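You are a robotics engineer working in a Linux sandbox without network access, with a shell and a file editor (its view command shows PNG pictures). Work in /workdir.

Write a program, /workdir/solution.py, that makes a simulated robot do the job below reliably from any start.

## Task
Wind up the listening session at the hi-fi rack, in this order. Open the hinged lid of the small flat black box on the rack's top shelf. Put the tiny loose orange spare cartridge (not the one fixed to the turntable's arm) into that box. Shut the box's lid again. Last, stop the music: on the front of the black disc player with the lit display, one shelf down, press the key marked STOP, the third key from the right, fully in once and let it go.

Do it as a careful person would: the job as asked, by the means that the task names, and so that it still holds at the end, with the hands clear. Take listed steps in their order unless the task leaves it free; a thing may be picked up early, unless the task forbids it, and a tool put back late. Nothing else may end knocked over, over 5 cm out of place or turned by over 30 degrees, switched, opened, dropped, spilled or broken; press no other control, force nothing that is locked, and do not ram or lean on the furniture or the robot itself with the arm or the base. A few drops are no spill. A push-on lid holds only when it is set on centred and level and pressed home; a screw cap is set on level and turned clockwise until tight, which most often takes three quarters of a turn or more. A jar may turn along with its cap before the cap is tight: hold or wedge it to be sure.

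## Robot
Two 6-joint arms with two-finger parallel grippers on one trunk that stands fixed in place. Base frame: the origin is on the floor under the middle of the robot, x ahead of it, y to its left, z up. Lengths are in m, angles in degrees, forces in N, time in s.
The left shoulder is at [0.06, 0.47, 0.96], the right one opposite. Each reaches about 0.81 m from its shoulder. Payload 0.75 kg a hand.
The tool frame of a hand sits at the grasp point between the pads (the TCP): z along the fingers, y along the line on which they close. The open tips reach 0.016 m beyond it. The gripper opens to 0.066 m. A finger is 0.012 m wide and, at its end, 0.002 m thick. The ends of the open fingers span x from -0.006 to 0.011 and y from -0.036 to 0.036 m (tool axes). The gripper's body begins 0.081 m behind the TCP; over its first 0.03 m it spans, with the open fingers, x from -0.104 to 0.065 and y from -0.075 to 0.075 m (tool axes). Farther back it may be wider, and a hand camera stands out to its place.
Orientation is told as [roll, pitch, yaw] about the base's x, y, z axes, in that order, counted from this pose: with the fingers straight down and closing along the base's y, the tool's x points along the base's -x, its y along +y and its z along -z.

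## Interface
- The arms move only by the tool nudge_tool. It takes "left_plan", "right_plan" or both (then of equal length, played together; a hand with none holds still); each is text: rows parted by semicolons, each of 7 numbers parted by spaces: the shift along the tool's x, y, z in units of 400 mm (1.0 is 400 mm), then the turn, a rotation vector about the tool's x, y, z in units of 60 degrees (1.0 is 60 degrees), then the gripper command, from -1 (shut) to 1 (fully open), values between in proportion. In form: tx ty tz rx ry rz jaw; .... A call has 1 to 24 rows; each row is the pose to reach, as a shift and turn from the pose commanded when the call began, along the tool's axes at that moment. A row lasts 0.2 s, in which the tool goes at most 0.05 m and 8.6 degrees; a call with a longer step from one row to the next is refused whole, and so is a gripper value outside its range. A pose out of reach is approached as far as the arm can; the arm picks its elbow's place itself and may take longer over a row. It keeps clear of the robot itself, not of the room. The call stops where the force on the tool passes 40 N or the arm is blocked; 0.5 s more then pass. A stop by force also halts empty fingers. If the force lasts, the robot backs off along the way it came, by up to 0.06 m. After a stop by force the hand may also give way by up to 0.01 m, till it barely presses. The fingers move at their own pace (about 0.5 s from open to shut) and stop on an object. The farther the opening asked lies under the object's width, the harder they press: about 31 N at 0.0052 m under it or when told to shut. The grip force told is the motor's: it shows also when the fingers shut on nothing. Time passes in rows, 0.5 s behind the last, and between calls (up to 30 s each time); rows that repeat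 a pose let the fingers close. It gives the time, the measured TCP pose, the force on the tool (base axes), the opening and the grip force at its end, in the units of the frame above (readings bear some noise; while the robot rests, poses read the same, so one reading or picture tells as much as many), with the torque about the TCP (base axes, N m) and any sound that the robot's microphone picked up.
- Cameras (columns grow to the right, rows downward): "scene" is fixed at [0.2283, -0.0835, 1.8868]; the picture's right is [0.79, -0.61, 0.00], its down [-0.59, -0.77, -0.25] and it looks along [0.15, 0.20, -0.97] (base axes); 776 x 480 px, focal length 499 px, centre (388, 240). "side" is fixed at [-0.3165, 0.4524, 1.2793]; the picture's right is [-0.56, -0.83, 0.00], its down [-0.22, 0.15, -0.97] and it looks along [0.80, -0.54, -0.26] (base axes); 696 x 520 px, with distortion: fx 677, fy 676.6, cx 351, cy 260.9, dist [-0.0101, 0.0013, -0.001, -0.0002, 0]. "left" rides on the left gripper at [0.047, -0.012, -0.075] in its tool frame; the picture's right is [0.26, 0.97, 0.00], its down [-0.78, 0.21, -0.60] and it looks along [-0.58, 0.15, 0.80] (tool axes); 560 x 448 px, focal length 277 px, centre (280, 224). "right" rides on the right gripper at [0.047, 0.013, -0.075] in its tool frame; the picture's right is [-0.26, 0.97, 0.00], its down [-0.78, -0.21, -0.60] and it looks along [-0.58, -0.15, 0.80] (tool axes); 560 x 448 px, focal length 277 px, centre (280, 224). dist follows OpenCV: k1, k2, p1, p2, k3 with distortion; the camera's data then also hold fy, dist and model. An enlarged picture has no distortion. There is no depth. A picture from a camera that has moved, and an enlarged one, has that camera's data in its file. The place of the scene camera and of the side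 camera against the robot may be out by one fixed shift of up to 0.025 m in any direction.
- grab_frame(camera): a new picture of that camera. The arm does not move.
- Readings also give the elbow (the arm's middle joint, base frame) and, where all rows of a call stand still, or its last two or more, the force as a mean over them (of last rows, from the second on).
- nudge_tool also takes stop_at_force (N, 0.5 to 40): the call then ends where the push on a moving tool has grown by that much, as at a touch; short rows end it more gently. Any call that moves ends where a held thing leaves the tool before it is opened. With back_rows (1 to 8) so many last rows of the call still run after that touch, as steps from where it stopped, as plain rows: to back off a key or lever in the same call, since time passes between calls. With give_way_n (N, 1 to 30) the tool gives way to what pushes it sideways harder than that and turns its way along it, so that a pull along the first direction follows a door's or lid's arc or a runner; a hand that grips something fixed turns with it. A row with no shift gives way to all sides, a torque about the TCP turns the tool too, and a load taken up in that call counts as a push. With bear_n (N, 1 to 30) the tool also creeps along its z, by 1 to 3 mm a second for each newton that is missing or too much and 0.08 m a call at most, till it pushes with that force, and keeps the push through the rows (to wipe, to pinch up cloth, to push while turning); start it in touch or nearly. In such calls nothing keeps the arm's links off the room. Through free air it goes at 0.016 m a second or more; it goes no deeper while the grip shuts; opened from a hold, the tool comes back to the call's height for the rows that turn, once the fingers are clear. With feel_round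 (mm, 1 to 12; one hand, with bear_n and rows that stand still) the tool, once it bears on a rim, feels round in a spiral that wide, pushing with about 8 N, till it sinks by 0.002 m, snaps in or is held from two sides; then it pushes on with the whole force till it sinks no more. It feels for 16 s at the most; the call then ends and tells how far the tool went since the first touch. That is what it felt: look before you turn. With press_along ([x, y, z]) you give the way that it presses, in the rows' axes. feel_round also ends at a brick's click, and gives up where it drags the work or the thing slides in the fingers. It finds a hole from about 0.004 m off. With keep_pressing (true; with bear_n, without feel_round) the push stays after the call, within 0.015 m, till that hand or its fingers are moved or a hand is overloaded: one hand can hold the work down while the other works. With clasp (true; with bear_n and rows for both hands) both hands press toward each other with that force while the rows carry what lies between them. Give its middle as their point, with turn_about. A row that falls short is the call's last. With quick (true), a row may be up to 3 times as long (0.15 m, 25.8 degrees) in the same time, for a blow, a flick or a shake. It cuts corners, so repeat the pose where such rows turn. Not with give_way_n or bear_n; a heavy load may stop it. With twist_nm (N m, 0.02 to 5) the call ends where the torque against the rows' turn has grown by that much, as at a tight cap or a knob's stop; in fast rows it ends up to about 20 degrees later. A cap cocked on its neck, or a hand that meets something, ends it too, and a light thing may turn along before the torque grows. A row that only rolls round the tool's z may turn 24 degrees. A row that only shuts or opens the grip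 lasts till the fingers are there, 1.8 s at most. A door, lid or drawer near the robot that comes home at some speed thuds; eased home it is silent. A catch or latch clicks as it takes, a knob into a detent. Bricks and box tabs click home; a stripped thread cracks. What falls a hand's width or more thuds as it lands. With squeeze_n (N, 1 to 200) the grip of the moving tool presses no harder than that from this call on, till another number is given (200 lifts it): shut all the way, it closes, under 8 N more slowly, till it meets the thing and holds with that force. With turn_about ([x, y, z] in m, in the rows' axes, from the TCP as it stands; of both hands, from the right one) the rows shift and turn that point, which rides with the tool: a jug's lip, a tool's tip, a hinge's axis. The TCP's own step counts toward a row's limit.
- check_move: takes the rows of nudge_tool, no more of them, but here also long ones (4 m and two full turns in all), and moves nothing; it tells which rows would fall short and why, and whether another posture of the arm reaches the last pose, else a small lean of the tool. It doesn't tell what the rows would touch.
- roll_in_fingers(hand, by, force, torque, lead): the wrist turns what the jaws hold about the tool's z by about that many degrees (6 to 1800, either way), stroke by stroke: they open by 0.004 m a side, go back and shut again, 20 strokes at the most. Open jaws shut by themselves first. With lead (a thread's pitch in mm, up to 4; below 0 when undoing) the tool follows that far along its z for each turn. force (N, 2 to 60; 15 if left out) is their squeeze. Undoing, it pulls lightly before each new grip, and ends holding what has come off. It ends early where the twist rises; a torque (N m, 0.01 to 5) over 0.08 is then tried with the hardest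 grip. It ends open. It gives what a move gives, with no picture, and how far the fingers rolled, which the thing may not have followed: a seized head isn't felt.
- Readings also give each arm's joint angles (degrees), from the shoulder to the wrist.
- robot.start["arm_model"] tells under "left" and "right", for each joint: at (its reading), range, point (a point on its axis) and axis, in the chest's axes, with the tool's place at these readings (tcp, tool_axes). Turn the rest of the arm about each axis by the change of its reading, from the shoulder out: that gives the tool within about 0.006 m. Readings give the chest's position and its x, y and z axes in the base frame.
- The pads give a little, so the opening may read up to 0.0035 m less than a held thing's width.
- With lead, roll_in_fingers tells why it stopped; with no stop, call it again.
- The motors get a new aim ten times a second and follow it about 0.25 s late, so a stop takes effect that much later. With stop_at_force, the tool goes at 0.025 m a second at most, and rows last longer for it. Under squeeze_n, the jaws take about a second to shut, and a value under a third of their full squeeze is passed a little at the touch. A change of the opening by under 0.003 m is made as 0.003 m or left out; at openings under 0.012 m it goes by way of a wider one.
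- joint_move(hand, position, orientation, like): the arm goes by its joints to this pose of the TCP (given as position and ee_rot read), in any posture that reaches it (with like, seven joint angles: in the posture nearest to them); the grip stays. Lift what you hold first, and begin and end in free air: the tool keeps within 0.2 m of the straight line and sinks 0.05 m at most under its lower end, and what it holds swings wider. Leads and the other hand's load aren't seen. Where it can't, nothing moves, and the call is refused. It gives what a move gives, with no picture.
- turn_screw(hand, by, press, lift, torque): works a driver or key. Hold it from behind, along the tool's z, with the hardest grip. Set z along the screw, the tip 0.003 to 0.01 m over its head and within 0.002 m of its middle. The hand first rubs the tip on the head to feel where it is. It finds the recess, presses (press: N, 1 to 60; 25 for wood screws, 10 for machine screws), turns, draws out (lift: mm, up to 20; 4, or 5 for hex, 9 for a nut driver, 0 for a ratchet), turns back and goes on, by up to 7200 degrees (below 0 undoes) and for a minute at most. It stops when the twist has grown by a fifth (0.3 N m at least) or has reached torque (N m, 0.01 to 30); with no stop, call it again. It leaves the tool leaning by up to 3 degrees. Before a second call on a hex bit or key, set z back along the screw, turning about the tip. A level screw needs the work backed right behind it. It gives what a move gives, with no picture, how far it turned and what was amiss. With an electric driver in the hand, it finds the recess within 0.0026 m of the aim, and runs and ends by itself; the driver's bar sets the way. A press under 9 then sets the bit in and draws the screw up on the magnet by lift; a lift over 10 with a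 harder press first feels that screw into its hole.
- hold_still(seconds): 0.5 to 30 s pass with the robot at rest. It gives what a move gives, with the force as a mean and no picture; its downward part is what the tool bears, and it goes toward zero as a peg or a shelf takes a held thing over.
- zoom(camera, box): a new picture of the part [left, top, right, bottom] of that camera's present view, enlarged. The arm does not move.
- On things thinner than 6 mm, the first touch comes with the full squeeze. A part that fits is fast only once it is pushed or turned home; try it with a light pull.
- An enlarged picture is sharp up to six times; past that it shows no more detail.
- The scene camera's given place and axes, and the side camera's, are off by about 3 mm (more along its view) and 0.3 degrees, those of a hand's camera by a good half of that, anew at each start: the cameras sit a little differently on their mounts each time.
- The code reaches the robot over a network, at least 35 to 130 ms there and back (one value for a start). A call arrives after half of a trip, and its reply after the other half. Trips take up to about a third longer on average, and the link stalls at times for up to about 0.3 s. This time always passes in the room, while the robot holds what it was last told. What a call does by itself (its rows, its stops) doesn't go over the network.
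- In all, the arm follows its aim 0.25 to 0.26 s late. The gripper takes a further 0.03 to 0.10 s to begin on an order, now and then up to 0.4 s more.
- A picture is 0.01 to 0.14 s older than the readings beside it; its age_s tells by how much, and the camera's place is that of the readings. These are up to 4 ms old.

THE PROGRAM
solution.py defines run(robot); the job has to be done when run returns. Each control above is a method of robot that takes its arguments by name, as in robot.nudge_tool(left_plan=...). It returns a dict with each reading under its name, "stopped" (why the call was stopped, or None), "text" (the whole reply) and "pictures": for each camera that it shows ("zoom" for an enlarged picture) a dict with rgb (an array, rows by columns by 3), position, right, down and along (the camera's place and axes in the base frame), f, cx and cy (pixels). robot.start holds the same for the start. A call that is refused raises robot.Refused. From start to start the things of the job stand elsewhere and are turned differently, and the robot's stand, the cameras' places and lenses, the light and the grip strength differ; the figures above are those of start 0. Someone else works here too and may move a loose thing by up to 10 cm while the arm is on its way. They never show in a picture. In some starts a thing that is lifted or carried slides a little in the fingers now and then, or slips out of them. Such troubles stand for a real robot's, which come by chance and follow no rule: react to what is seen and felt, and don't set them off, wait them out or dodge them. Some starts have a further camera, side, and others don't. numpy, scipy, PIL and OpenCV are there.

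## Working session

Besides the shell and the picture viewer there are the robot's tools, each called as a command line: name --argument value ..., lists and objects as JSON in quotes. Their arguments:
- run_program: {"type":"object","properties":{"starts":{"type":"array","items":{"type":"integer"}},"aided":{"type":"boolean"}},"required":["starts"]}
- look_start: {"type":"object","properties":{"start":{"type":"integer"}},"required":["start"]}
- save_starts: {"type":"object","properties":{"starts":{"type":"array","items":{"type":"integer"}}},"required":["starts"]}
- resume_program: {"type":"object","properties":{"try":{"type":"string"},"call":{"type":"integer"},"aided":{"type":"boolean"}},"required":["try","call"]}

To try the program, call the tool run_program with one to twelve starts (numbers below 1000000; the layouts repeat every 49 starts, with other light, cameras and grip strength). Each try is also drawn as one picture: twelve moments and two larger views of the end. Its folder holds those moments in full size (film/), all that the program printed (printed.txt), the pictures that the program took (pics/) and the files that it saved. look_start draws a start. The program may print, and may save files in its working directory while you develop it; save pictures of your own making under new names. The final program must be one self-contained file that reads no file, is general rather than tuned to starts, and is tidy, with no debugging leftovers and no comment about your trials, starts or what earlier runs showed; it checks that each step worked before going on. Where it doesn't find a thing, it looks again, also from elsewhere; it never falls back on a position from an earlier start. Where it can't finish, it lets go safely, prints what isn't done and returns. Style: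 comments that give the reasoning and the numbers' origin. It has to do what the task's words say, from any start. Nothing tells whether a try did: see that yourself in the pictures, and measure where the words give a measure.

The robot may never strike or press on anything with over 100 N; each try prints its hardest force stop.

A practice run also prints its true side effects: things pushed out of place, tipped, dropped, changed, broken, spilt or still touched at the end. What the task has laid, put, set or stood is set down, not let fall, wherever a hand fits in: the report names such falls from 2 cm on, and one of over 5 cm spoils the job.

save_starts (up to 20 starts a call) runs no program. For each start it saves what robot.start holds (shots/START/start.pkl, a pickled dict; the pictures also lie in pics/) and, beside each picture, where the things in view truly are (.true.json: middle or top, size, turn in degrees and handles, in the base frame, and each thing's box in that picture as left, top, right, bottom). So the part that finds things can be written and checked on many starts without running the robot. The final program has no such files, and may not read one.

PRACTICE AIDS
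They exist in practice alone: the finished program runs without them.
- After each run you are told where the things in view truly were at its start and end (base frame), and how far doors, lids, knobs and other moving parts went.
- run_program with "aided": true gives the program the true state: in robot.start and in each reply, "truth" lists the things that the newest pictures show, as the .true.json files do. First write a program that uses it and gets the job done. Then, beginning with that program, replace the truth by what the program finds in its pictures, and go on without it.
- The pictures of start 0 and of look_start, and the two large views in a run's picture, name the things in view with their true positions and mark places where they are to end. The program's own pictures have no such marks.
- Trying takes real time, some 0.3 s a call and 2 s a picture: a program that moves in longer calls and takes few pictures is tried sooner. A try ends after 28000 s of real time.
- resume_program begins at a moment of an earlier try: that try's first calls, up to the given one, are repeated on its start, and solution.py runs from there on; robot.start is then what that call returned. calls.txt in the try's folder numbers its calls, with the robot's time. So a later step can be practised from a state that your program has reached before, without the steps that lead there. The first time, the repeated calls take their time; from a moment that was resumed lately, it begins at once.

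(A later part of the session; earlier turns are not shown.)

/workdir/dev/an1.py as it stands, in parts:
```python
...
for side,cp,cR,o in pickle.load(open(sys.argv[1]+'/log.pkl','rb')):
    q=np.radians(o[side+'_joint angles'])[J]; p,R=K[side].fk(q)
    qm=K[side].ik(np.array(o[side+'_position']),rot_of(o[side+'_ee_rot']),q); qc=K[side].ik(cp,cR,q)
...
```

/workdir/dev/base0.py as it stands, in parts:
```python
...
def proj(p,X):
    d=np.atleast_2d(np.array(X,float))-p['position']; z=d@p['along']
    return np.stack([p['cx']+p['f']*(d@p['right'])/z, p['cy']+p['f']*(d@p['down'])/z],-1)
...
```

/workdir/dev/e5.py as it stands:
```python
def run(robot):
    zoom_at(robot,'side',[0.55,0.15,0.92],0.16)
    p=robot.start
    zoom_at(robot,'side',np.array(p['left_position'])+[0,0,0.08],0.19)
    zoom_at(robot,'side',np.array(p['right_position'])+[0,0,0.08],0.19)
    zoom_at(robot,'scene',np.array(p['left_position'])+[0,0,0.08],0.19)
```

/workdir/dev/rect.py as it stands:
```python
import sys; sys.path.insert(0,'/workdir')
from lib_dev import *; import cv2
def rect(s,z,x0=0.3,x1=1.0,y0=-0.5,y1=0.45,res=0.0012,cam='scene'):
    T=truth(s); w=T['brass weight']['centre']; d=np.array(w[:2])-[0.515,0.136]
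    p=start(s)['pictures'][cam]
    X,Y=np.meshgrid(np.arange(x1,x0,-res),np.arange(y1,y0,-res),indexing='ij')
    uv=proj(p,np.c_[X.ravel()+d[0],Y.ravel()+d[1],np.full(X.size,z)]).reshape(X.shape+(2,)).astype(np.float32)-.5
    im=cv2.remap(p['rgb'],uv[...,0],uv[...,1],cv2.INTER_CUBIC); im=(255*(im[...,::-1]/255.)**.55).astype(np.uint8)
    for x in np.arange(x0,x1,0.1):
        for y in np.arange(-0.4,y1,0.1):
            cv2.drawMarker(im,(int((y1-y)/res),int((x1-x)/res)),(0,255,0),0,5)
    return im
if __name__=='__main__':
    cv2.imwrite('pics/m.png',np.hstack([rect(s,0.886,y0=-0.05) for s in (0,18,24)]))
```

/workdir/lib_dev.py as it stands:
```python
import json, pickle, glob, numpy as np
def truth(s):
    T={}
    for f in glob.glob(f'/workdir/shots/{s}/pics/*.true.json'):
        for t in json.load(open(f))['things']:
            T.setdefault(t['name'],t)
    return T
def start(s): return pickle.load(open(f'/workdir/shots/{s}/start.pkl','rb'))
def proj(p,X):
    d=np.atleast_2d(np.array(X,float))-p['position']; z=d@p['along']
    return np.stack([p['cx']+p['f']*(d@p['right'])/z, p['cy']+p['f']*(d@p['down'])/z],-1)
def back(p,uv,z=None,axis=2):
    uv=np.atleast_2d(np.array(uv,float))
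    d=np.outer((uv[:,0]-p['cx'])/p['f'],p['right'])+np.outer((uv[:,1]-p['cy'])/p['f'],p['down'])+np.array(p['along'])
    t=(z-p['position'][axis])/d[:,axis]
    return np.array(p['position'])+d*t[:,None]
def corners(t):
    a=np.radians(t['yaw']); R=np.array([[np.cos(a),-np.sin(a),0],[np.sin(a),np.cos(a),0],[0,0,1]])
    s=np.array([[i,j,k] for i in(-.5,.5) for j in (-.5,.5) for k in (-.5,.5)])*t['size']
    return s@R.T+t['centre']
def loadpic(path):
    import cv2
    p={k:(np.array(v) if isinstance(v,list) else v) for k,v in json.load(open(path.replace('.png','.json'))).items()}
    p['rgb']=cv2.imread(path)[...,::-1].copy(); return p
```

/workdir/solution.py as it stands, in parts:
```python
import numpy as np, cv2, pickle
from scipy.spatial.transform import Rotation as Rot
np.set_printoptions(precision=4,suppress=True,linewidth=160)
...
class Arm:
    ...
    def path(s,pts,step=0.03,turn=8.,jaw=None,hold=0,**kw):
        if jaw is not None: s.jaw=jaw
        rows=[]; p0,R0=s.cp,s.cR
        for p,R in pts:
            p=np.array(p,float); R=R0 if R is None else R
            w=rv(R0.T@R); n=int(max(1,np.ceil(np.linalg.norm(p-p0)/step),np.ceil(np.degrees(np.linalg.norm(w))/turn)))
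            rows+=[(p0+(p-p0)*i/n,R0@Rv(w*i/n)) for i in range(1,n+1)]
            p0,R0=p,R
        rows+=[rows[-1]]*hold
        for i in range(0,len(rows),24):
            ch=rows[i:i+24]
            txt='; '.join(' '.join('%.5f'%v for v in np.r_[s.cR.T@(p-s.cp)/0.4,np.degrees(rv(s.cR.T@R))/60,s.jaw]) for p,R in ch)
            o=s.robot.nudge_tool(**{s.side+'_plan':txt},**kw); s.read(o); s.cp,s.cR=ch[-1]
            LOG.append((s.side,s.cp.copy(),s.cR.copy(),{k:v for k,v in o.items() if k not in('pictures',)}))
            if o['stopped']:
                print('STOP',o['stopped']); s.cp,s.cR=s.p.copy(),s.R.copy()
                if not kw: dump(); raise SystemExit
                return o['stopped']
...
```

View /workdir/pics/m.png

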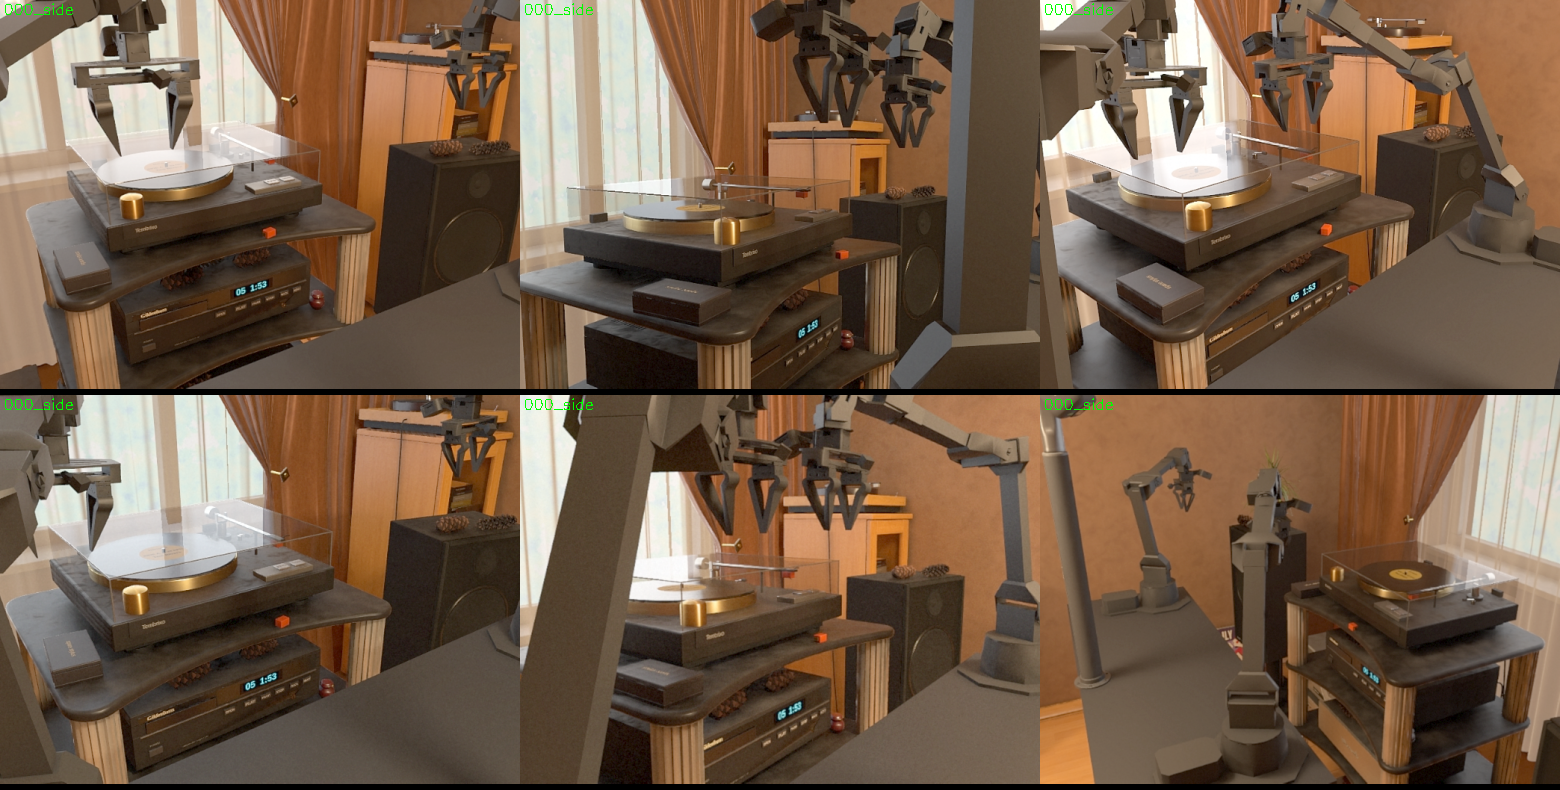

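```bash
mkdir -p /workdir/src; cd /workdir; cat > src/a_core.py <<'E'
import cv2
import numpy as np
from scipy.optimize import least_squares
from scipy.spatial.transform import Rotation

# ---------------------------------------------------------------- geometry

X, Y, Z = np.eye(3)
FINGERS_DOWN = np.diag([-1.0, 1.0, -1.0])    # the tool's axes at roll = pitch = yaw = 0


class Failed(Exception):
    """A step could not be done."""


def turn(vector):
    return Rotation.from_rotvec(vector).as_matrix()


def turn_vector(matrix):
    return Rotation.from_matrix(matrix).as_rotvec()


def yawed(degrees):
    return turn(Z * np.radians(degrees))


def wrap(degrees):
    return (degrees + 180) % 360 - 180


def aim(heading, dip, roll=0):
    """Tool axes with the fingers on this heading and dipped this far under level.

    At roll 0 the fingers close sideways and the hand camera is under them.
    """
    return yawed(heading) @ turn(Y * np.radians(dip - 90)) @ FINGERS_DOWN @ yawed(roll)


def nearest_rotation(matrix):
    u, _, v = np.linalg.svd(matrix)
    return u @ v


class Pose:
    """Axes R and origin p; pose @ x carries points or poses out of this frame."""

    def __init__(self, R, p):
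        self.R, self.p = np.array(R, float), np.array(p, float)

    def __matmul__(self, other):
        if isinstance(other, Pose):
            return Pose(self.R @ other.R, self.R @ other.p + self.p)
        return np.asarray(other, float) @ self.R.T + self.p

    def inv(self):
        return Pose(self.R.T, -self.R.T @ self.p)

    def shifted(self, by):
        return Pose(self.R, self.p + by)

    def toward(self, other, share):
        step = turn_vector(self.R.T @ other.R) * share
        return Pose(self.R @ turn(step), self.p + (other.p - self.p) * share)

    def apart(self, other):
        """Distance (m) and angle (degrees) to another pose."""
        angle = np.linalg.norm(turn_vector(self.R.T @ other.R))
        return np.linalg.norm(other.p - self.p), np.degrees(angle)

    @property
    def yaw(self):
        return np.degrees(np.arctan2(self.R[1, 0], self.R[0, 0]))


def with_point_at(place, R, point):
    """The tool pose with axes R that has this point of the tool at that place."""
    return Pose(R, np.asarray(place, float) - R @ point)


class Kinematics:
    """The six turning joints of one arm, from robot.start["arm_model"]."""

    def __init__(self, start, side):
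        model = start["arm_model"][side]
        self.used = np.flatnonzero(np.linalg.norm(model["axis"], axis=1) > 0.5)
        chest = Pose(nearest_rotation(np.array(start["chest axes"]).T), start["chest position"])
        self.zero = np.radians(model["at"])[self.used]
        self.low, self.high = np.radians(model["range"])[self.used].T
        self.point = chest @ np.array(model["point"])[self.used]
        axis = np.array(model["axis"])[self.used] @ chest.R.T
        self.axis = axis / np.linalg.norm(axis, axis=1, keepdims=True)
        self.cross = np.array([np.cross(np.eye(3), a) for a in self.axis])
        self.tool = chest @ Pose(nearest_rotation(np.array(model["tool_axes"]).T), model["tcp"])

    def chain(self, q):
        """Tool axes, tool place, joint places and joint axes for joint angles (..., 6)."""
        angle = (np.asarray(q) - self.zero)[..., None, None]
        steps = np.eye(3) + np.sin(angle) * self.cross + (1 - np.cos(angle)) * (self.cross @ self.cross)
        R, place, places, axes = np.eye(3), self.point[0], [], []
        for i, end in enumerate([*self.point[1:], self.tool.p]):
            R = R @ steps[..., i, :, :]
            places.append(np.broadcast_to(place, R.shape[:-1]))
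            axes.append(R @ self.axis[i])
            place = place + R @ (end - self.point[i])
        return R @ self.tool.R, place, np.stack(places, -2), np.stack(axes, -2)

    def pose(self, q):
        return Pose(*self.chain(q)[:2])

    def solve(self, pose, q):
        """Joint angles for a pose, by damped Newton steps from q; None if there are none."""
        for _ in range(40):
            R, p, places, axes = self.chain(q)
            error = np.r_[pose.p - p, turn_vector(pose.R @ R.T)]
            if np.abs(error).max() < 1e-5:
                return q
            jacobian = np.c_[np.cross(axes, p - places), axes].T
            step = jacobian.T @ np.linalg.solve(jacobian @ jacobian.T + 1e-6 * np.eye(6), error)
            q = q + step * min(1, 0.4 / np.abs(step).max())
        return None
E
cat > src/b_room.py <<'E'


# ---------------------------------------------------------------- the hand and the room
# All sizes were measured in camera pictures. The rack's frame has its origin on the top
# shelf under the turntable's front left corner, x toward the wall and y to the left.

SHELF_Z = 0.886            # the top shelf over the floor
SHELF_LEFT = 0.108         # its left edge
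SHELF_RIGHT = -0.586
COVER_Z = 0.155            # top of the turntable's clear cover
OPEN = 0.066               # the gripper's full opening
TIP_Z = 0.016              # fingertips beyond the TCP


def shelf_front(y):
    """x of the shelves' hollow front edge."""
    return np.interp(np.abs(y + 0.24), [0, 0.10, 0.20, 0.25, 0.30, 0.35],
                     [-0.033, -0.038, -0.057, -0.077, -0.102, -0.102])


def cuboid_points(low, high, pitch=0.015):
    grid = np.meshgrid(*[np.linspace(a, b, int(np.ceil((b - a) / pitch)) + 1)
                         for a, b in zip(low, high)], indexing="ij")
    points = np.stack(grid, -1).reshape(-1, 3)
    return points[(np.isclose(points, low) | np.isclose(points, high)).any(1)]


def finger_points(side, gap):
    """Outline of a finger: 13 x 2 mm at its tip, tapering out to 57 x 27 mm at its root."""
    return np.array([[x, side * (gap / 2 + y), TIP_Z - back]
                     for back in np.linspace(0, 0.066, 7)
                     for x in (-0.005 - 0.47 * back, 0.008 + 0.2 * back)
                     for y in (0, 0.002 + 0.38 * back)])


HAND_BODY = np.vstack([
    cuboid_points((-0.033, -0.075, -0.110), (0.015, 0.075, -0.062)),    # finger rails
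    cuboid_points((-0.104, -0.022, -0.140), (-0.033, 0.022, -0.085)),   # bracket on the back
    cuboid_points((0.035, -0.026, -0.095), (0.066, 0.026, -0.064)),     # hand camera
    cuboid_points((-0.032, -0.035, -0.225), (0.032, 0.035, -0.110), 0.025)])    # motor and wrist


def cuboid_distance(points, low, high):
    outside = np.maximum(np.subtract(low, points), np.subtract(points, high))
    return np.linalg.norm(np.maximum(outside, 0), axis=-1) + np.minimum(outside.max(-1), 0)


class Room:
    """What the arms have to keep clear of."""

    def __init__(self, rack):
        self.rack = rack
        self.loose = {}    # name: (pose, low corner, high corner) of things that move

    def distance(self, points, ignore=()):
        local = self.rack.inv() @ points
        x, y, z = np.moveaxis(local, -1, 0)
        plan = np.maximum(shelf_front(y) - x, np.maximum(y - SHELF_LEFT, SHELF_RIGHT - y))
        level = np.minimum(np.abs(z + 0.013) - 0.013, z + 0.225)    # top shelf; all from the next down
        parts = {
            "shelf": np.hypot(np.maximum(plan, 0), np.maximum(level, 0)) + np.minimum(np.maximum(plan, level), 0),
            "pillars": np.hypot(np.hypot(x + 0.055, np.abs(y + 0.24) - 0.30), np.maximum(z + 0.04, 0)) - 0.036,
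            "turntable": cuboid_distance(local, (0, -0.48, 0), (0.40, 0, COVER_Z)),
            "player": cuboid_distance(local, (0.018, -0.46, -0.23), (0.36, -0.02, -0.118)),
            "left speaker": cuboid_distance(local, (-0.12, 0.44, -1), (0.4, 0.85, 0.25)),
            "right speaker": cuboid_distance(local, (-0.12, -1.3, -1), (0.4, -0.84, 0.11)),
            "robot's table": cuboid_distance(points, (-1, -0.65, 0), (0.18, 0.65, 0.833))}
        for name, (pose, low, high) in self.loose.items():
            parts[name] = cuboid_distance(pose.inv() @ points, low, high)
        return np.min([d for name, d in parts.items() if name not in ignore], axis=0)
E
cat > src/c_arm.py <<'E'


# ---------------------------------------------------------------- moving an arm

# A joint comes to rest short of its aim by its sag and by its friction, the latter against the
# way it last moved (degrees, from commands against readings). Aiming that much further cancels it.
SAG = np.radians([0, -0.3, -0.08, 0, 0, 0])
FRICTION = np.radians([0.1, 0.8, 0.48, 0.12, 0.15, 0.3])
FREE_AIR = 0.025    # clearance on the way from one place to another


class Arm:
    """One arm. Poses are true ones: the joint readings plus the offsets found by its camera."""

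    def __init__(self, robot, side, room):
        self.robot, self.side, self.room = robot, side, room
        self.kin = Kinematics(robot.start, side)
        self.offset = np.zeros(6)
        self.jaw = OPEN
        self.other = None
        self.random = np.random.default_rng(0)
        self.take(robot.start)
        # Rows count from the commanded pose, which no reading tells: set it once.
        self.commanded = self.read.shifted(Z * 0.01)
        angles = Rotation.from_matrix(self.commanded.R @ FINGERS_DOWN).as_euler("xyz", degrees=True)
        self.take(robot.joint_move(hand=side, position=self.commanded.p.tolist(), orientation=angles.tolist(),
                                   like=list(robot.start[side + "_joint angles"])))

    def take(self, reply):
        self.reply = reply
        R = Rotation.from_euler("xyz", reply[self.side + "_ee_rot"], degrees=True).as_matrix()
        self.read = Pose(R @ FINGERS_DOWN, reply[self.side + "_position"])
        rough = np.radians(reply[self.side + "_joint angles"])[self.kin.used]
        fine = self.kin.solve(self.read, rough)    # the pose is told more finely than the angles
        self.joints = rough if fine is None or np.abs(fine - rough).max() > 0.02 else fine
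        self.gap = reply[self.side + "_finger_gap"]

    @property
    def q(self):
        return self.joints + self.offset

    @property
    def pose(self):
        return self.kin.pose(self.q)

    def clearance(self, q, gap=OPEN, ignore=(), fingers=True):
        """Least distance of the arm from the room and from the other arm, for postures (..., 6)."""
        R, p, places, _ = self.kin.chain(q)
        hand = np.vstack([HAND_BODY] + [finger_points(side, gap) for side in (-1, 1) if fingers])
        points = np.concatenate([hand @ np.swapaxes(R, -1, -2) + p[..., None, :], link_points(places)], -2)
        radius = np.r_[np.zeros(len(hand)), np.full(points.shape[-2] - len(hand), 0.04)]
        distance = self.room.distance(points, ignore)
        if self.other:
            R, p, places, _ = self.other.kin.chain(self.other.q)
            spine = np.vstack([link_points(places), np.linspace(places[4], p, 5)])
            near = np.linalg.norm(points[..., ::5, None, :] - spine, axis=-1).min(-1) - 0.11
            distance[..., ::5] = np.minimum(distance[..., ::5], near)
        return (distance - radius).min(-1)

    def allowed(self, q):
        """Inside the joints' ranges, the elbow bent, and away from the straight wrist, where it flips."""
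        read = q - self.offset
        inside = ((read > self.kin.low + 0.06) & (read < self.kin.high - 0.06)).all(-1)
        return inside & (read[..., 2] > np.radians(14)) & (read[..., 4] > np.radians(12))

    def posture(self, pose, near=None):
        """Allowed joint angles for a pose, or None."""
        wrist = pose @ (-0.2 * Z) - self.kin.point[1]
        if np.linalg.norm(wrist) > 0.606:    # upper arm plus forearm
            return None
        base = np.arctan2(wrist[1], wrist[0])
        seeds = [self.q if near is None else near] + [[base, 0.2, 1.5, a, 1.0, -a] for a in (0, 1.5, -1.5)]
        for seed in seeds:
            q = self.kin.solve(pose, np.array(seed))
            if q is not None:
                if q[4] < 0:    # the wrist's other solution
                    q = q * [1, 1, 1, 1, -1, 1] + [0, 0, 0, np.pi, 0, np.pi]
                q = (q + np.pi) % (2 * np.pi) - np.pi
                if self.allowed(q):
                    return q
        return None

    def track(self, poses, q, step=0.02, angle=6.0):
        """Postures along straight lines from posture q through these poses, or None."""
        last, path = self.kin.pose(q), []
        for pose in poses:
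            length, swing = last.apart(pose)
            count = int(max(length / step, swing / angle)) + 1
            for i in range(1, count + 1):
                before, q = q, self.kin.solve(last.toward(pose, i / count), q)
                if q is None or not self.allowed(q) or np.abs(q - before).max() > 0.5:
                    return None
                path.append(q)
            last = pose
        return np.array(path)

    def slide(self, poses, step=0.02, angle=6.0, **options):
        """Move in straight lines through these poses."""
        path = self.track(poses, self.q, step, angle)
        if path is None:
            raise Failed(f"the {self.side} arm can't follow its path")
        return self.follow(path, **options)

    def route(self, goal):
        """Postures through free air to the goal: direct, or by way of one or two random ones."""
        start = self.q

        def line(a, b):
            return np.linspace(a, b, int(np.abs(b - a).max() / 0.07) + 2)[1:]

        ends = np.minimum(self.clearance(np.array([start, goal])) - 0.003, FREE_AIR)

        def free(path):    # close to either end, as much room as there is at that end is enough
            need = np.min([room + 0.03 * np.abs(path - end).max(1) for room, end in zip(ends, (start, goal))], 0)
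            inner = np.abs(path - start).max(1) > 0.15
            return self.allowed(path[inner]).all() and (self.clearance(path) >= np.minimum(need, FREE_AIR)).all()

        if free(line(start, goal)):
            return line(start, goal)
        trees = [[(start, [start])], [(goal, [goal])]]
        for attempt in range(1500):
            middle = start + (goal - start) * self.random.random()
            via = middle + self.random.normal(0, 0.15 + attempt / 1500, 6) - [0, 0.15, 0, 0, 0, 0]
            if not self.allowed(via) or self.clearance(via) < FREE_AIR:
                continue
            joined = []
            for tree in trees:
                node, way = min(tree, key=lambda item: np.abs(item[0] - via).sum())
                if free(line(node, via)):
                    tree.append((via, way + [via]))
                    joined.append(way + [via])
            if len(joined) == 2:
                way = joined[0] + joined[1][-2::-1]
                return np.vstack([line(a, b) for a, b in zip(way, way[1:])])
        raise Failed(f"no free way for the {self.side} arm")

    def go(self, goal, **options):
        """Move through free air to a posture or a pose."""
        if isinstance(goal, Pose):
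            goal = self.posture(goal)
        if goal is None:
            raise Failed(f"a pose is out of the {self.side} arm's reach")
        return self.follow(self.route(goal), **options)

    def follow(self, path, jaw=None, hold=1, **options):
        """Send postures as rows. Returns why a stop that was asked for came, else None."""
        if jaw is not None:
            self.jaw = jaw
        last = self.joints
        aimed = self.kin.solve(self.commanded, last)
        lead = SAG if aimed is None else np.clip(aimed - last, SAG - FRICTION, SAG + FRICTION)
        rows, before = [], self.commanded
        for q in np.asarray(path) - self.offset:
            moving = np.clip(np.abs(q - last) / np.radians(0.08), 0, 1)
            lead = lead + (SAG + FRICTION * np.sign(q - last) - lead) * moving
            pose, last = self.kin.pose(q + lead), q
            length, swing = before.apart(pose)
            count = int(max(length / 0.045, swing / 8.0)) + 1    # a row's limits, with a margin
            rows += [before.toward(pose, i / count) for i in range(1, count + 1)]
            before = pose
        return self.send(rows + rows[-1:] * hold, **options)

    def send(self, rows, **options):
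        for first in range(0, len(rows), 24):
            part, back = rows[first:first + 24], self.commanded.inv()
            numbers = [[*(back @ pose.p) / 0.4, *np.degrees(turn_vector(back.R @ pose.R)) / 60,
                        2 * self.jaw / OPEN - 1] for pose in part]
            plan = "; ".join(" ".join(f"{value:.5f}" for value in row) for row in numbers)
            self.take(self.robot.nudge_tool(**{self.side + "_plan": plan}, **options))
            self.commanded = part[-1]
            if self.reply["stopped"]:
                self.commanded = self.read
                return self.reply["stopped"]
        return None

    def set_jaw(self, gap, **options):
        self.jaw = gap
        return self.send([self.commanded] * 3, **options)


def link_points(places):
    """Points along the upper arm and the forearm, from the places of the joints."""
    share = np.linspace(0, 1, 9)[:, None]
    shoulder, elbow, wrist = (places[..., None, i, :] for i in (1, 2, 4))
    return np.concatenate([shoulder + (elbow - shoulder) * share[4:], elbow + (wrist - elbow) * share[1:]], -2)
E
cat > dev/dbg.py <<'E'

import pickle
np.set_printoptions(precision=4,suppress=True,linewidth=160)
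SHOTS=[]
def tr(o,name):
    for t in o.get('truth',[]):
        if t['name']==name: return t
def state(o):
    b=tr(o,'stylus box'); l=tr(o,'stylus box lid')
    return 'box %s yaw %s tilt %s lid %s'%(b and b['centre'],b and b['yaw'],b and b['tilt'],l and l['now'])
def true_rack(o):
    w=tr(o,'brass weight')['centre']; return Pose(np.eye(3),[w[0]-0.037,w[1]+0.058,SHELF_Z])
def dump(): pickle.dump(SHOTS,open('shots.pkl','wb'))
E
cat > dev/p1.py <<'E'
def run(robot):
    room=Room(true_rack(robot.start)); K=room.rack
    b=tr(robot.start,'stylus box'); room.loose['box']=(Pose(yawed(b['yaw']+90),b['centre']),(-.065,-.04,-.013),(.065,.04,.025))
    L=Arm(robot,'left',room); R=Arm(robot,'right',room); L.other=R; R.other=L
    tip=Z*TIP_Z; SHOTS.append({k:v for k,v in robot.start.items()})
    R.go(Pose(aim(0,80),[0.25,-0.5,1.2]))
    def views(A,V):
        for x,y,z,h,d,r in V:
            P=with_point_at(K@[x,y,z],aim(h,d,r),tip); q=A.posture(P)
            if q is None or A.clearance(q)<0.02: print('skip',x,y,z,h,d,r,q is not None and A.clearance(q)); continue
            path=A.route(q); st=A.follow(path)
            o=robot.grab_frame(camera=A.side); o['side']=A.side; o['last']=path[-1]-path[-2] if len(path)>1 else path[-1]-A.q; o['joints']=A.joints; o['view']=(x,y,z,h,d,r); SHOTS.append(o)
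            e=(A.pose.p-P.p)*1000
            if st or np.abs(e).max()>3: print(A.side,len(path),e.round(1),st)
    views(L,[(-.08,.05,.28,0,75,0),(-.05,.0,.26,-30,60,0),(-.06,.12,.2,-20,70,0),(-.05,.1,.15,-45,50,0),(0,.1,.10,-45,50,0),(.04,.1,.1,-70,50,0),(.04,.1,.10,-95,50,0),(0,.1,.10,-45,50,0),
       (.04,.14,.15,-90,45,-45),(.05,.16,.12,-90,30,-90),(.05,.17,.08,-90,12,-90),(.05,.17,.03,-90,-4,-90),(.05,.19,.06,-90,-4,-90),(.05,.17,.03,-90,-4,-90),(.05,.16,.12,-90,30,-90),
       (-.08,.05,.12,-30,40,0),(-.07,-.05,.08,-20,45,0),(-.07,-.12,.06,-15,40,0),(-.08,-.2,.06,-25,35,0),(-.1,-.1,.2,-30,70,0),(-.08,.05,.28,0,75,0)])
    L.go(Pose(aim(0,80),[0.25,0.5,1.2]))
    views(R,[(-.08,-.45,.28,0,75,0),(-.08,-.3,.25,30,65,0),(-.1,-.35,.15,0,55,0),(-.07,-.35,.06,0,40,0),(-.07,-.25,.06,20,35,0),(-.07,-.3,.06,-15,35,0),(-.07,-.35,.06,0,40,0),
       (-.1,-.35,-.05,0,45,0),(-.08,-.35,-.12,0,35,0),(-.06,-.35,-.16,10,30,0),(-.06,-.35,-.16,0,30,60),(-.06,-.35,-.16,0,30,-60),(-.08,-.45,.28,0,75,0)])
    dump()
E
cat src/a_core.py src/b_room.py src/c_arm.py dev/dbg.py dev/p1.py > solution.py
cat > dev/fake.py <<'E'
import sys; sys.path.insert(0,'/workdir')
import numpy as np, time
from lib_dev import start, truth
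class Fake:
    """kinematic stand-in: goes exactly where it is told"""
    class Refused(Exception): pass
    def __init__(s,n,G):
        s.start=start(n); s.start['truth']=list(truth(n).values()); s.G=G; s.o={k:v for k,v in s.start.items() if k!='pictures'}; s.K={a:G['Kinematics'](s.start,a) for a in('left','right')}; s.rows=0
    def put(s,side,P):
        G=s.G; K=s.K[side]; q=K.solve(P,np.radians(s.o[side+'_joint angles'])[K.used]); a=np.zeros(7); a[K.used]=np.degrees(q)
        s.o=dict(s.o); s.o.update({side+'_position':P.p,side+'_ee_rot':G['Rotation'].from_matrix(P.R@G['FINGERS_DOWN']).as_euler('xyz',degrees=True),side+'_joint angles':a})
    def get(s,side): G=s.G; return G['Pose'](G['Rotation'].from_euler('xyz',s.o[side+'_ee_rot'],degrees=True).as_matrix()@G['FINGERS_DOWN'],s.o[side+'_position'])
    def joint_move(s,hand,position,orientation,like):
        G=s.G; s.put(hand,G['Pose'](G['Rotation'].from_euler('xyz',orientation,degrees=True).as_matrix()@G['FINGERS_DOWN'],position)); return s.o
    def nudge_tool(s,left_plan=None,right_plan=None,**kw):
        G=s.G; side='left' if left_plan else 'right'; P0=s.get(side)
        for r in (left_plan or right_plan).split(';'):
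            r=np.array(r.split(),float); s.put(side,P0@G['Pose'](G['turn'](np.radians(r[3:6]*60)),r[:3]*.4)); s.rows+=1
        s.o[side+'_finger_gap']=(r[6]+1)*.033
        return s.o
    def grab_frame(s,camera): return dict(s.o)
if __name__=='__main__':
    G={}; exec(open('/workdir/solution.py').read(),G); G['SAG']*=0; G['FRICTION']*=0; G['dump']=lambda:0
    for n in map(int,sys.argv[1:]):
        t=time.time(); f=Fake(n,G); G['run'](f); print(n,'rows',f.rows,'%.1fs'%(time.time()-t))
E
python3 dev/fake.py 3 18 29
```

```text
skip 0.05 0.17 0.08 -90 12 -90 0.01899562602614
skip 0.05 0.17 0.03 -90 -4 -90 0.014815595870436106
skip 0.05 0.19 0.06 -90 -4 -90 -0.0051840592869265775
skip 0.05 0.17 0.03 -90 -4 -90 0.014815595870436106
skip -0.06 -0.35 -0.16 10 30 0 0.010624010912265697
skip -0.06 -0.35 -0.16 0 30 60 0.00613243302393518
skip -0.06 -0.35 -0.16 0 30 -60 0.006132401011658101
3 rows 316 1.1s
skip 0.05 0.17 0.08 -90 12 -90 0.019002139406818032
skip 0.05 0.17 0.03 -90 -4 -90 0.014813253203649991
skip 0.05 0.19 0.06 -90 -4 -90 -0.005185240651545041
skip 0.05 0.17 0.03 -90 -4 -90 0.014813253203649991
skip -0.1 -0.35 -0.05 0 45 0 0.012899897553494521
skip -0.08 -0.35 -0.12 0 35 0 -0.05739704976868487
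skip -0.06 -0.35 -0.16 10 30 0 False
skip -0.06 -0.35 -0.16 0 30 60 -0.0641932297181591
skip -0.06 -0.35 -0.16 0 30 -60 -0.0641956873236871
18 rows 298 0.8s
skip 0.05 0.17 0.08 -90 12 -90 0.018909295873209643
skip 0.05 0.17 0.03 -90 -4 -90 0.014710365450128583
skip 0.05 0.19 0.06 -90 -4 -90 -0.005289777147865292
skip 0.05 0.17 0.03 -90 -4 -90 0.014710365450128583
29 rows 496 2.3s
```

```bash
cd /workdir; python3 - <<'E'
import sys; sys.path.insert(0,'dev')
from rect import *
def r2(s):
    T=truth(s); w=T['brass weight']['centre']; d=np.array(w[:2])-[0.515,0.136]
    p=start(s)['pictures']['scene']; res=.003; x1,x0,y1,y0=1.1,-0.2,1.1,-1.2
    X,Y=np.meshgrid(np.arange(x1,x0,-res),np.arange(y1,y0,-res),indexing='ij')
    uv=proj(p,np.c_[X.ravel()+d[0],Y.ravel()+d[1],np.full(X.size,.944)]).reshape(X.shape+(2,)).astype(np.float32)-.5
    im=cv2.remap(p['rgb'],uv[...,0],uv[...,1],cv2.INTER_CUBIC); im=(255*(im[...,::-1]/255.)**.55).astype(np.uint8)
    for x in np.arange(0,x1,0.1):
        for y in np.arange(-1.1,y1,0.1):
            cv2.drawMarker(im,(int((y1-y)/res),int((x1-x)/res)),(0,255,0) if abs(y)>.01 and abs(x-.5)>.01 else (0,0,255),0,3)
    return im
cv2.imwrite('pics/m.png',np.vstack([np.hstack([r2(22),r2(8)]),np.hstack([r2(12),r2(27)])]))
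E
```

```text
Traceback (most recent call last):
  File "<stdin>", line 13, in <module>
  File "<stdin>", line 4, in r2
KeyError: 'brass weight'
```

View /workdir/pics/m.png

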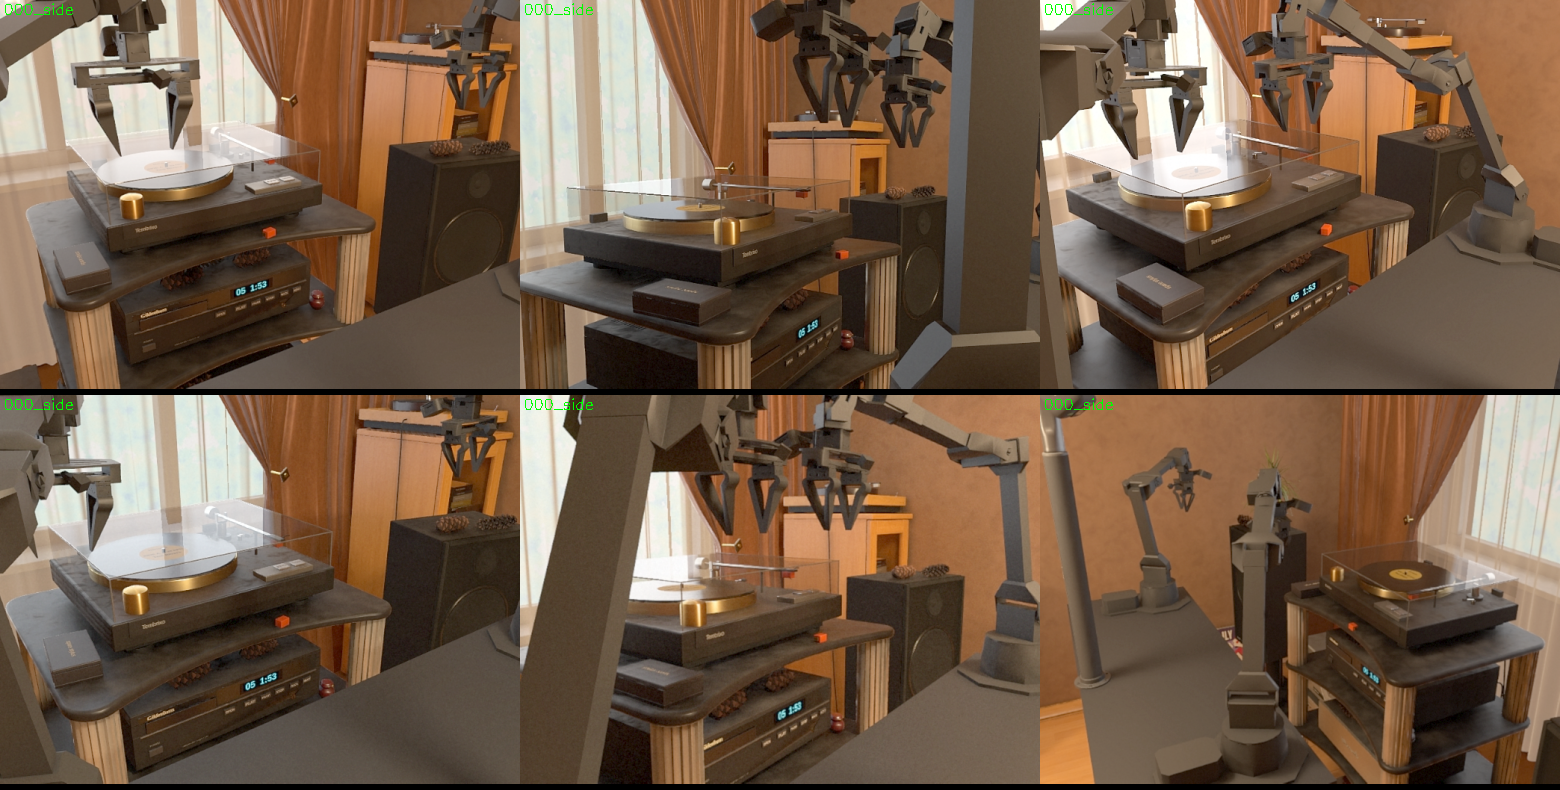

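```bash
cd /workdir; cat >> lib_dev.py <<'E'
def rack_d(s):
    T=truth(s)
    for n,r in (('disc player stop key',(0.498,-0.158)),('black turntable start key',(0.515,-0.211)),('brass weight',(0.515,0.136))):
        if n in T: return np.array(T[n]['centre'][:2])-r
E
python3 - <<'E'
import sys; sys.path.insert(0,'dev')
from rect import *
def r2(s):
    d=rack_d(s)
    p=start(s)['pictures']['scene']; res=.0035; x1,x0,y1,y0=1.1,-0.1,1.1,-1.2
    X,Y=np.meshgrid(np.arange(x1,x0,-res),np.arange(y1,y0,-res),indexing='ij')
    uv=proj(p,np.c_[X.ravel()+d[0],Y.ravel()+d[1],np.full(X.size,.944)]).reshape(X.shape+(2,)).astype(np.float32)-.5
    im=cv2.remap(p['rgb'],uv[...,0],uv[...,1],cv2.INTER_CUBIC); im=(255*(im[...,::-1]/255.)**.55).astype(np.uint8)
    for x in np.arange(0,x1,0.1):
        for y in np.arange(-1.1,y1,0.1):
            cv2.drawMarker(im,(int((y1-y)/res),int((x1-x)/res)),(0,255,0) if abs(y)>.01 and abs(x-.5)>.01 else (0,0,255),0,3)
    return im
cv2.imwrite('pics/m.png',np.vstack([np.hstack([r2(22),r2(8)]),np.hstack([r2(12),r2(27)])]))
print([(s,rack_d(s).round(2).tolist()) for s in range(30)])
E
```

```text
[(0, [0.0, 0.0]), (1, [0.0, -0.05]), (2, [-0.1, -0.1]), (3, [0.0, 0.05]), (4, [0.0, -0.05]), (5, [-0.15, 0.05]), (6, [0.05, 0.05]), (7, [-0.1, -0.1]), (8, [0.0, 0.0]), (9, [-0.05, -0.05]), (10, [0.0, 0.0]), (11, [0.0, 0.0]), (12, [0.0, 0.0]), (13, [-0.05, -0.05]), (14, [0.0, 0.0]), (15, [0.0, 0.05]), (16, [0.05, 0.05]), (17, [0.0, 0.05]), (18, [-0.15, -0.05]), (19, [-0.05, 0.0]), (20, [-0.1, 0.1]), (21, [-0.15, -0.05]), (22, [0.05, 0.0]), (23, [-0.05, -0.05]), (24, [-0.05, -0.15]), (25, [0.05, -0.05]), (26, [-0.05, 0.05]), (27, [0.05, 0.0]), (28, [0.0, -0.05]), (29, [0.05, -0.05])]
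```

View /workdir/pics/m.png

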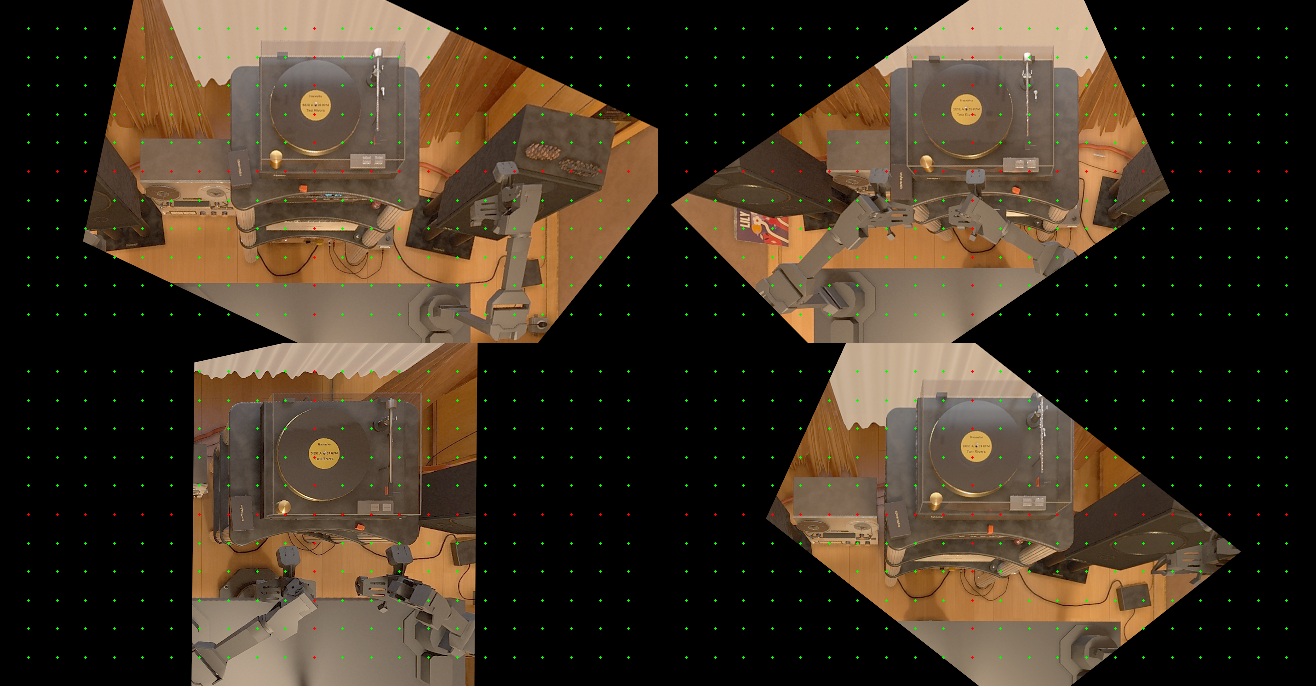

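```bash
cd /workdir; sed -i 's/(-0.12, 0.44, -1), (0.4, 0.85, 0.25)/(-0.12, 0.58, -1), (0.4, 1.1, 0.25)/; s/(-0.12, -1.3, -1), (0.4, -0.84, 0.11)/(-0.07, -1.3, -1), (0.4, -0.86, 0.11)/; s/(-1, -0.65, 0), (0.18, 0.65, 0.833)/(-1, -0.6, 0), (0.18, 0.6, 0.833)/' src/b_room.py
cat src/a_core.py src/b_room.py src/c_arm.py dev/dbg.py dev/p1.py > solution.py; python3 dev/fake.py 3 16 29
```

```text
skip -0.06 -0.35 -0.16 10 30 0 0.010624010912265697
skip -0.06 -0.35 -0.16 0 30 60 0.00613243302393518
skip -0.06 -0.35 -0.16 0 30 -60 0.006132401011658101
3 rows 337 1.1s
skip -0.08 -0.3 0.25 30 65 0 False
16 rows 496 1.9s
29 rows 518 2.3s
```

run_program --starts '[3,29]' --aided true

```text
start 3: the program ran to its end; ended at 90 s after 67 calls; force stops 0; side effects: none; picture: runs/019_start3/film.png
truly, at the start (base frame, m): stylus box lid middle [0.479, 0.295, 0.916], turned to -0.0 degrees (shut 0.0, open 105.0); spare cartridge middle [0.452, -0.075, 0.893], turned 14.0 degrees; stylus box middle [0.48, 0.295, 0.899], turned -90.0 degrees; disc player stop key middle [0.498, -0.108, 0.701], slid to -0.0 (shut 0.0, open 0.002); brass weight middle [0.515, 0.186, 0.986], turned -90.0 degrees; fir cone middle [0.551, -0.728, 0.967], turned -96.0 degrees; black turntable start key middle [0.515, -0.161, 0.98], slid to -0.0 (shut 0.0, open 0.002); black turntable speed key middle [0.515, -0.121, 0.98], slid to -0.0 (shut 0.0, open 0.002)
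truly, at the end (base frame, m): stylus box lid middle [0.479, 0.295, 0.916], turned to -0.0 degrees (shut 0.0, open 105.0); spare cartridge middle [0.452, -0.075, 0.893], turned 14.0 degrees; stylus box middle [0.48, 0.295, 0.899], turned -90.0 degrees; disc player stop key middle [0.498, -0.108, 0.701], slid to -0.0 (shut 0.0, open 0.002); black turntable start key middle [0.515, -0.161, 0.98], slid to -0.0 (shut 0.0, open 0.002); black turntable speed key middle [0.515, -0.121, 0.98], slid to -0.0 (shut 0.0, open 0.002); turntable lid middle [0.671, 0.004, 1.028], turned to -0.0 degrees (shut 0.0, open 75.0); black turntable cue lever middle [0.732, -0.176, 0.985], turned to -0.0 degrees (shut 0.0, open 50.0); black turntable arm tube middle [0.786, -0.146, 1.022], turned to -0.1 degrees (shut 0.0, open 14.0); black turntable middle [0.677, 0.004, 0.952], turned -90.0 degrees; record middle [0.69, 0.054, 0.995], turned -90.0 degrees; fir cone middle [0.55, -0.09, 0.789], turned -88.0 degrees; black turntable tonearm middle [0.793, -0.146, 1.016], turned to -0.0 degrees (shut 0.0, open 51.0); black turntable platter middle [0.69, 0.054, 0.981], turned to -0.0 degrees (shut 0.0, open 360.0); brass weight middle [0.515, 0.186, 0.986], turned -90.0 degrees
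truly, parts that move: stylus box lid turns from 0 (shut) to 105 (open) degrees: -0 at the start, -0 to -0 on the way, -0 at the end; disc player stop key slides from 0 (shut) to 2 (open) mm: -0 at the start, -0 to -0 on the way, -0 at the end; black turntable start key slides from 0 (shut) to 2 (open) mm: -0 at the start, -0 to -0 on the way, -0 at the end; black turntable speed key slides from 0 (shut) to 2 (open) mm: -0 at the start, -0 to -0 on the way, -0 at the end; turntable lid turns from 0 (shut) to 75 (open) degrees: -0 at the start, -0 to -0 on the way, -0 at the end; black turntable platter turns from 0 (shut) to 360 (open) degrees: -0 at the start, -0 to -0 on the way, -0 at the end; disc player power key slides from 0 (shut) to 2 (open) mm: -0 at the start, -0 to -0 on the way, -0 at the end; disc tray slides from 0 (shut) to 150 (open) mm: 0 at the start, 0 to 0 on the way, 0 at the end
left 5 [ 0.9 -1.4 -5.1] None
left 7 [ 1.3 -1.1 -8.7] None
left 5 [-0.1 -0.9 -5.9] None
left 13 [-1.2  0.7 -5.9] None
left 3 [-1.8  0.9 -6.2] None
left 6 [-0.7  0.4 -6.9] None
left 6 [-1.   0.6 -7.1] None
left 11 [-1.4  0.5 -8. ] None
left 13 [-0.7  1.  -8.4] None
left 9 [-0.5  0.4 -8.3] None
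left 4 [-0.9  0.2 -8.3] None
left 4 [-2.3 -0.7 -8.5] None
left 2 [ -1.   -1.1 -13.4] None
left 2 [ -2.2  -0.4 -10. ] None
left 6 [  1.4   1.4 -12.5] None
left 20 [-2.1  1.  -4.9] None
left 19 [-1.   0.9 -5.5] None
left 8 [-0.6  1.6 -6.5] None
left 3 [-0.4  2.2 -9.4] None
left 20 [ 0.7 -1.6 -9.6] None
left 6 [ 1.1 -1.  -5.5] None
right 14 [ 1.7  1.  -6.2] None
right 5 [ 0.5  1.3 -9.7] None
right 12 [ -0.7   0.  -11.6] None
right 8 [-1.5 -2.  -7.8] None
right 4 [-0.4 -2.1 -9.6] None
right 9 [-0.7 -0.5 -8.8] None
right 6 [ -1.2  -0.6 -11.6] None
right 5 [-1.5 -3.  -7.1] None
right 7 [-2.2 -3.3 -7.5] None
skip -0.06 -0.35 -0.16 10 30 0 0.010623891255775425
skip -0.06 -0.35 -0.16 0 30 60 0.006132433233595885
skip -0.06 -0.35 -0.16 0 30 -60 0.006132395993054929
right 46 [ 1.5  1.7 -6.2] None

start 29: the program ran to its end; ended at 141 s after 79 calls; force stops 0; side effects: none; picture: runs/019_start29/film.png
truly, at the start (base frame, m): stylus box lid middle [0.529, 0.195, 0.916], turned to -0.0 degrees (shut 0.0, open 105.0); spare cartridge middle [0.5, -0.23, 0.893], turned -12.0 degrees; stylus box middle [0.53, 0.195, 0.899], turned -90.0 degrees; disc player stop key middle [0.548, -0.208, 0.701], slid to -0.0 (shut 0.0, open 0.002); brass weight middle [0.565, 0.086, 0.986], turned -90.0 degrees; black turntable speed key middle [0.565, -0.221, 0.98], slid to -0.0 (shut 0.0, open 0.002); black turntable start key middle [0.565, -0.261, 0.98], slid to -0.0 (shut 0.0, open 0.002)
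truly, at the end (base frame, m): stylus box lid middle [0.529, 0.195, 0.916], turned to -0.0 degrees (shut 0.0, open 105.0); spare cartridge middle [0.5, -0.23, 0.893], turned -12.0 degrees; stylus box middle [0.53, 0.195, 0.899], turned -90.0 degrees; disc player stop key middle [0.548, -0.208, 0.701], slid to -0.0 (shut 0.0, open 0.002); black turntable start key middle [0.565, -0.261, 0.98], slid to -0.0 (shut 0.0, open 0.002); black turntable speed key middle [0.565, -0.221, 0.98], slid to -0.0 (shut 0.0, open 0.002); turntable lid middle [0.721, -0.096, 1.028], turned to -0.0 degrees (shut 0.0, open 75.0); black turntable cue lever middle [0.782, -0.276, 0.985], turned to -0.0 degrees (shut 0.0, open 50.0); black turntable arm tube middle [0.836, -0.246, 1.022], turned to -0.1 degrees (shut 0.0, open 14.0); black turntable middle [0.727, -0.096, 0.952], turned -90.0 degrees; record middle [0.74, -0.046, 0.995], turned -90.0 degrees; black turntable tonearm middle [0.843, -0.246, 1.016], turned to -0.0 degrees (shut 0.0, open 51.0); fir cone middle [0.6, -0.19, 0.789], turned -88.0 degrees; black turntable platter middle [0.74, -0.046, 0.981], turned to -0.0 degrees (shut 0.0, open 360.0); brass weight middle [0.565, 0.086, 0.986], turned -90.0 degrees
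truly, parts that move: stylus box lid turns from 0 (shut) to 105 (open) degrees: -0 at the start, -0 to -0 on the way, -0 at the end; disc player stop key slides from 0 (shut) to 2 (open) mm: -0 at the start, -0 to -0 on the way, -0 at the end; black turntable speed key slides from 0 (shut) to 2 (open) mm: -0 at the start, -0 to -0 on the way, -0 at the end; black turntable start key slides from 0 (shut) to 2 (open) mm: -0 at the start, -0 to -0 on the way, -0 at the end; turntable lid turns from 0 (shut) to 75 (open) degrees: -0 at the start, -0 to -0 on the way, -0 at the end; black turntable platter turns from 0 (shut) to 360 (open) degrees: -0 at the start, -0 to -0 on the way, -0 at the end; disc player power key slides from 0 (shut) to 2 (open) mm: -0 at the start, -0 to -0 on the way, -0 at the end; disc tray slides from 0 (shut) to 150 (open) mm: 0 at the start, 0 to 0 on the way, 0 at the end
left 10 [ 1.6 -2.5 -7.5] None
left 9 [  1.8  -2.3 -14.4] None
left 6 [  0.5  -1.  -10.6] None
left 11 [-0.3  0.1 -9.4] None
left 3 [-1.5 -0.1 -8.5] None
left 8 [-0.6  0.3 -8.7] None
left 7 [-0.1 -0.4 -9.9] None
left 12 [ -0.9   1.3 -12.8] None
left 13 [ 0.5  0.3 -9.7] None
left 8 [ -0.5  -0.1 -10.5] None
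left 5 [ -1.5  -0.5 -10. ] None
left 4 [-2.3 -0.4 -9. ] None
left 1 [ -1.5  -0.5 -15.5] None
left 1 [-0.6  1.1 -6.3] None
left 8 [  0.7   2.  -15.6] None
left 21 [-0.2  1.6 -9.4] None
left 9 [-0.2  1.4 -8.5] None
left 5 [ -0.2   2.1 -10. ] None
left 3 [  0.4   1.6 -11.5] None
left 14 [  1.8  -2.9 -16. ] None
left 5 [  2.2  -3.9 -10.6] None
right 10 [ 0.8 -0.1 -6.1] None
right 5 [  1.   -0.2 -10.6] None
right 12 [-0.2  0.  -8.9] None
right 10 [-0.9 -1.9 -6.4] None
right 4 [-1.  -0.3 -7.1] None
right 9 [-1.1 -0.7 -8. ] None
right 6 [-1.  -1.5 -9.4] None
right 7 [-1.9 -2.9 -5.6] None
right 9 [-2.  -1.6 -5.8] None
right 7 [-3.3 -1.3 -6.3] None
right 77 [-2.1 -2.4 -6. ] None
right 60 [-0.8 -0.6 -4.2] None
right 65 [ 2.2  1.1 -5.7] None
```

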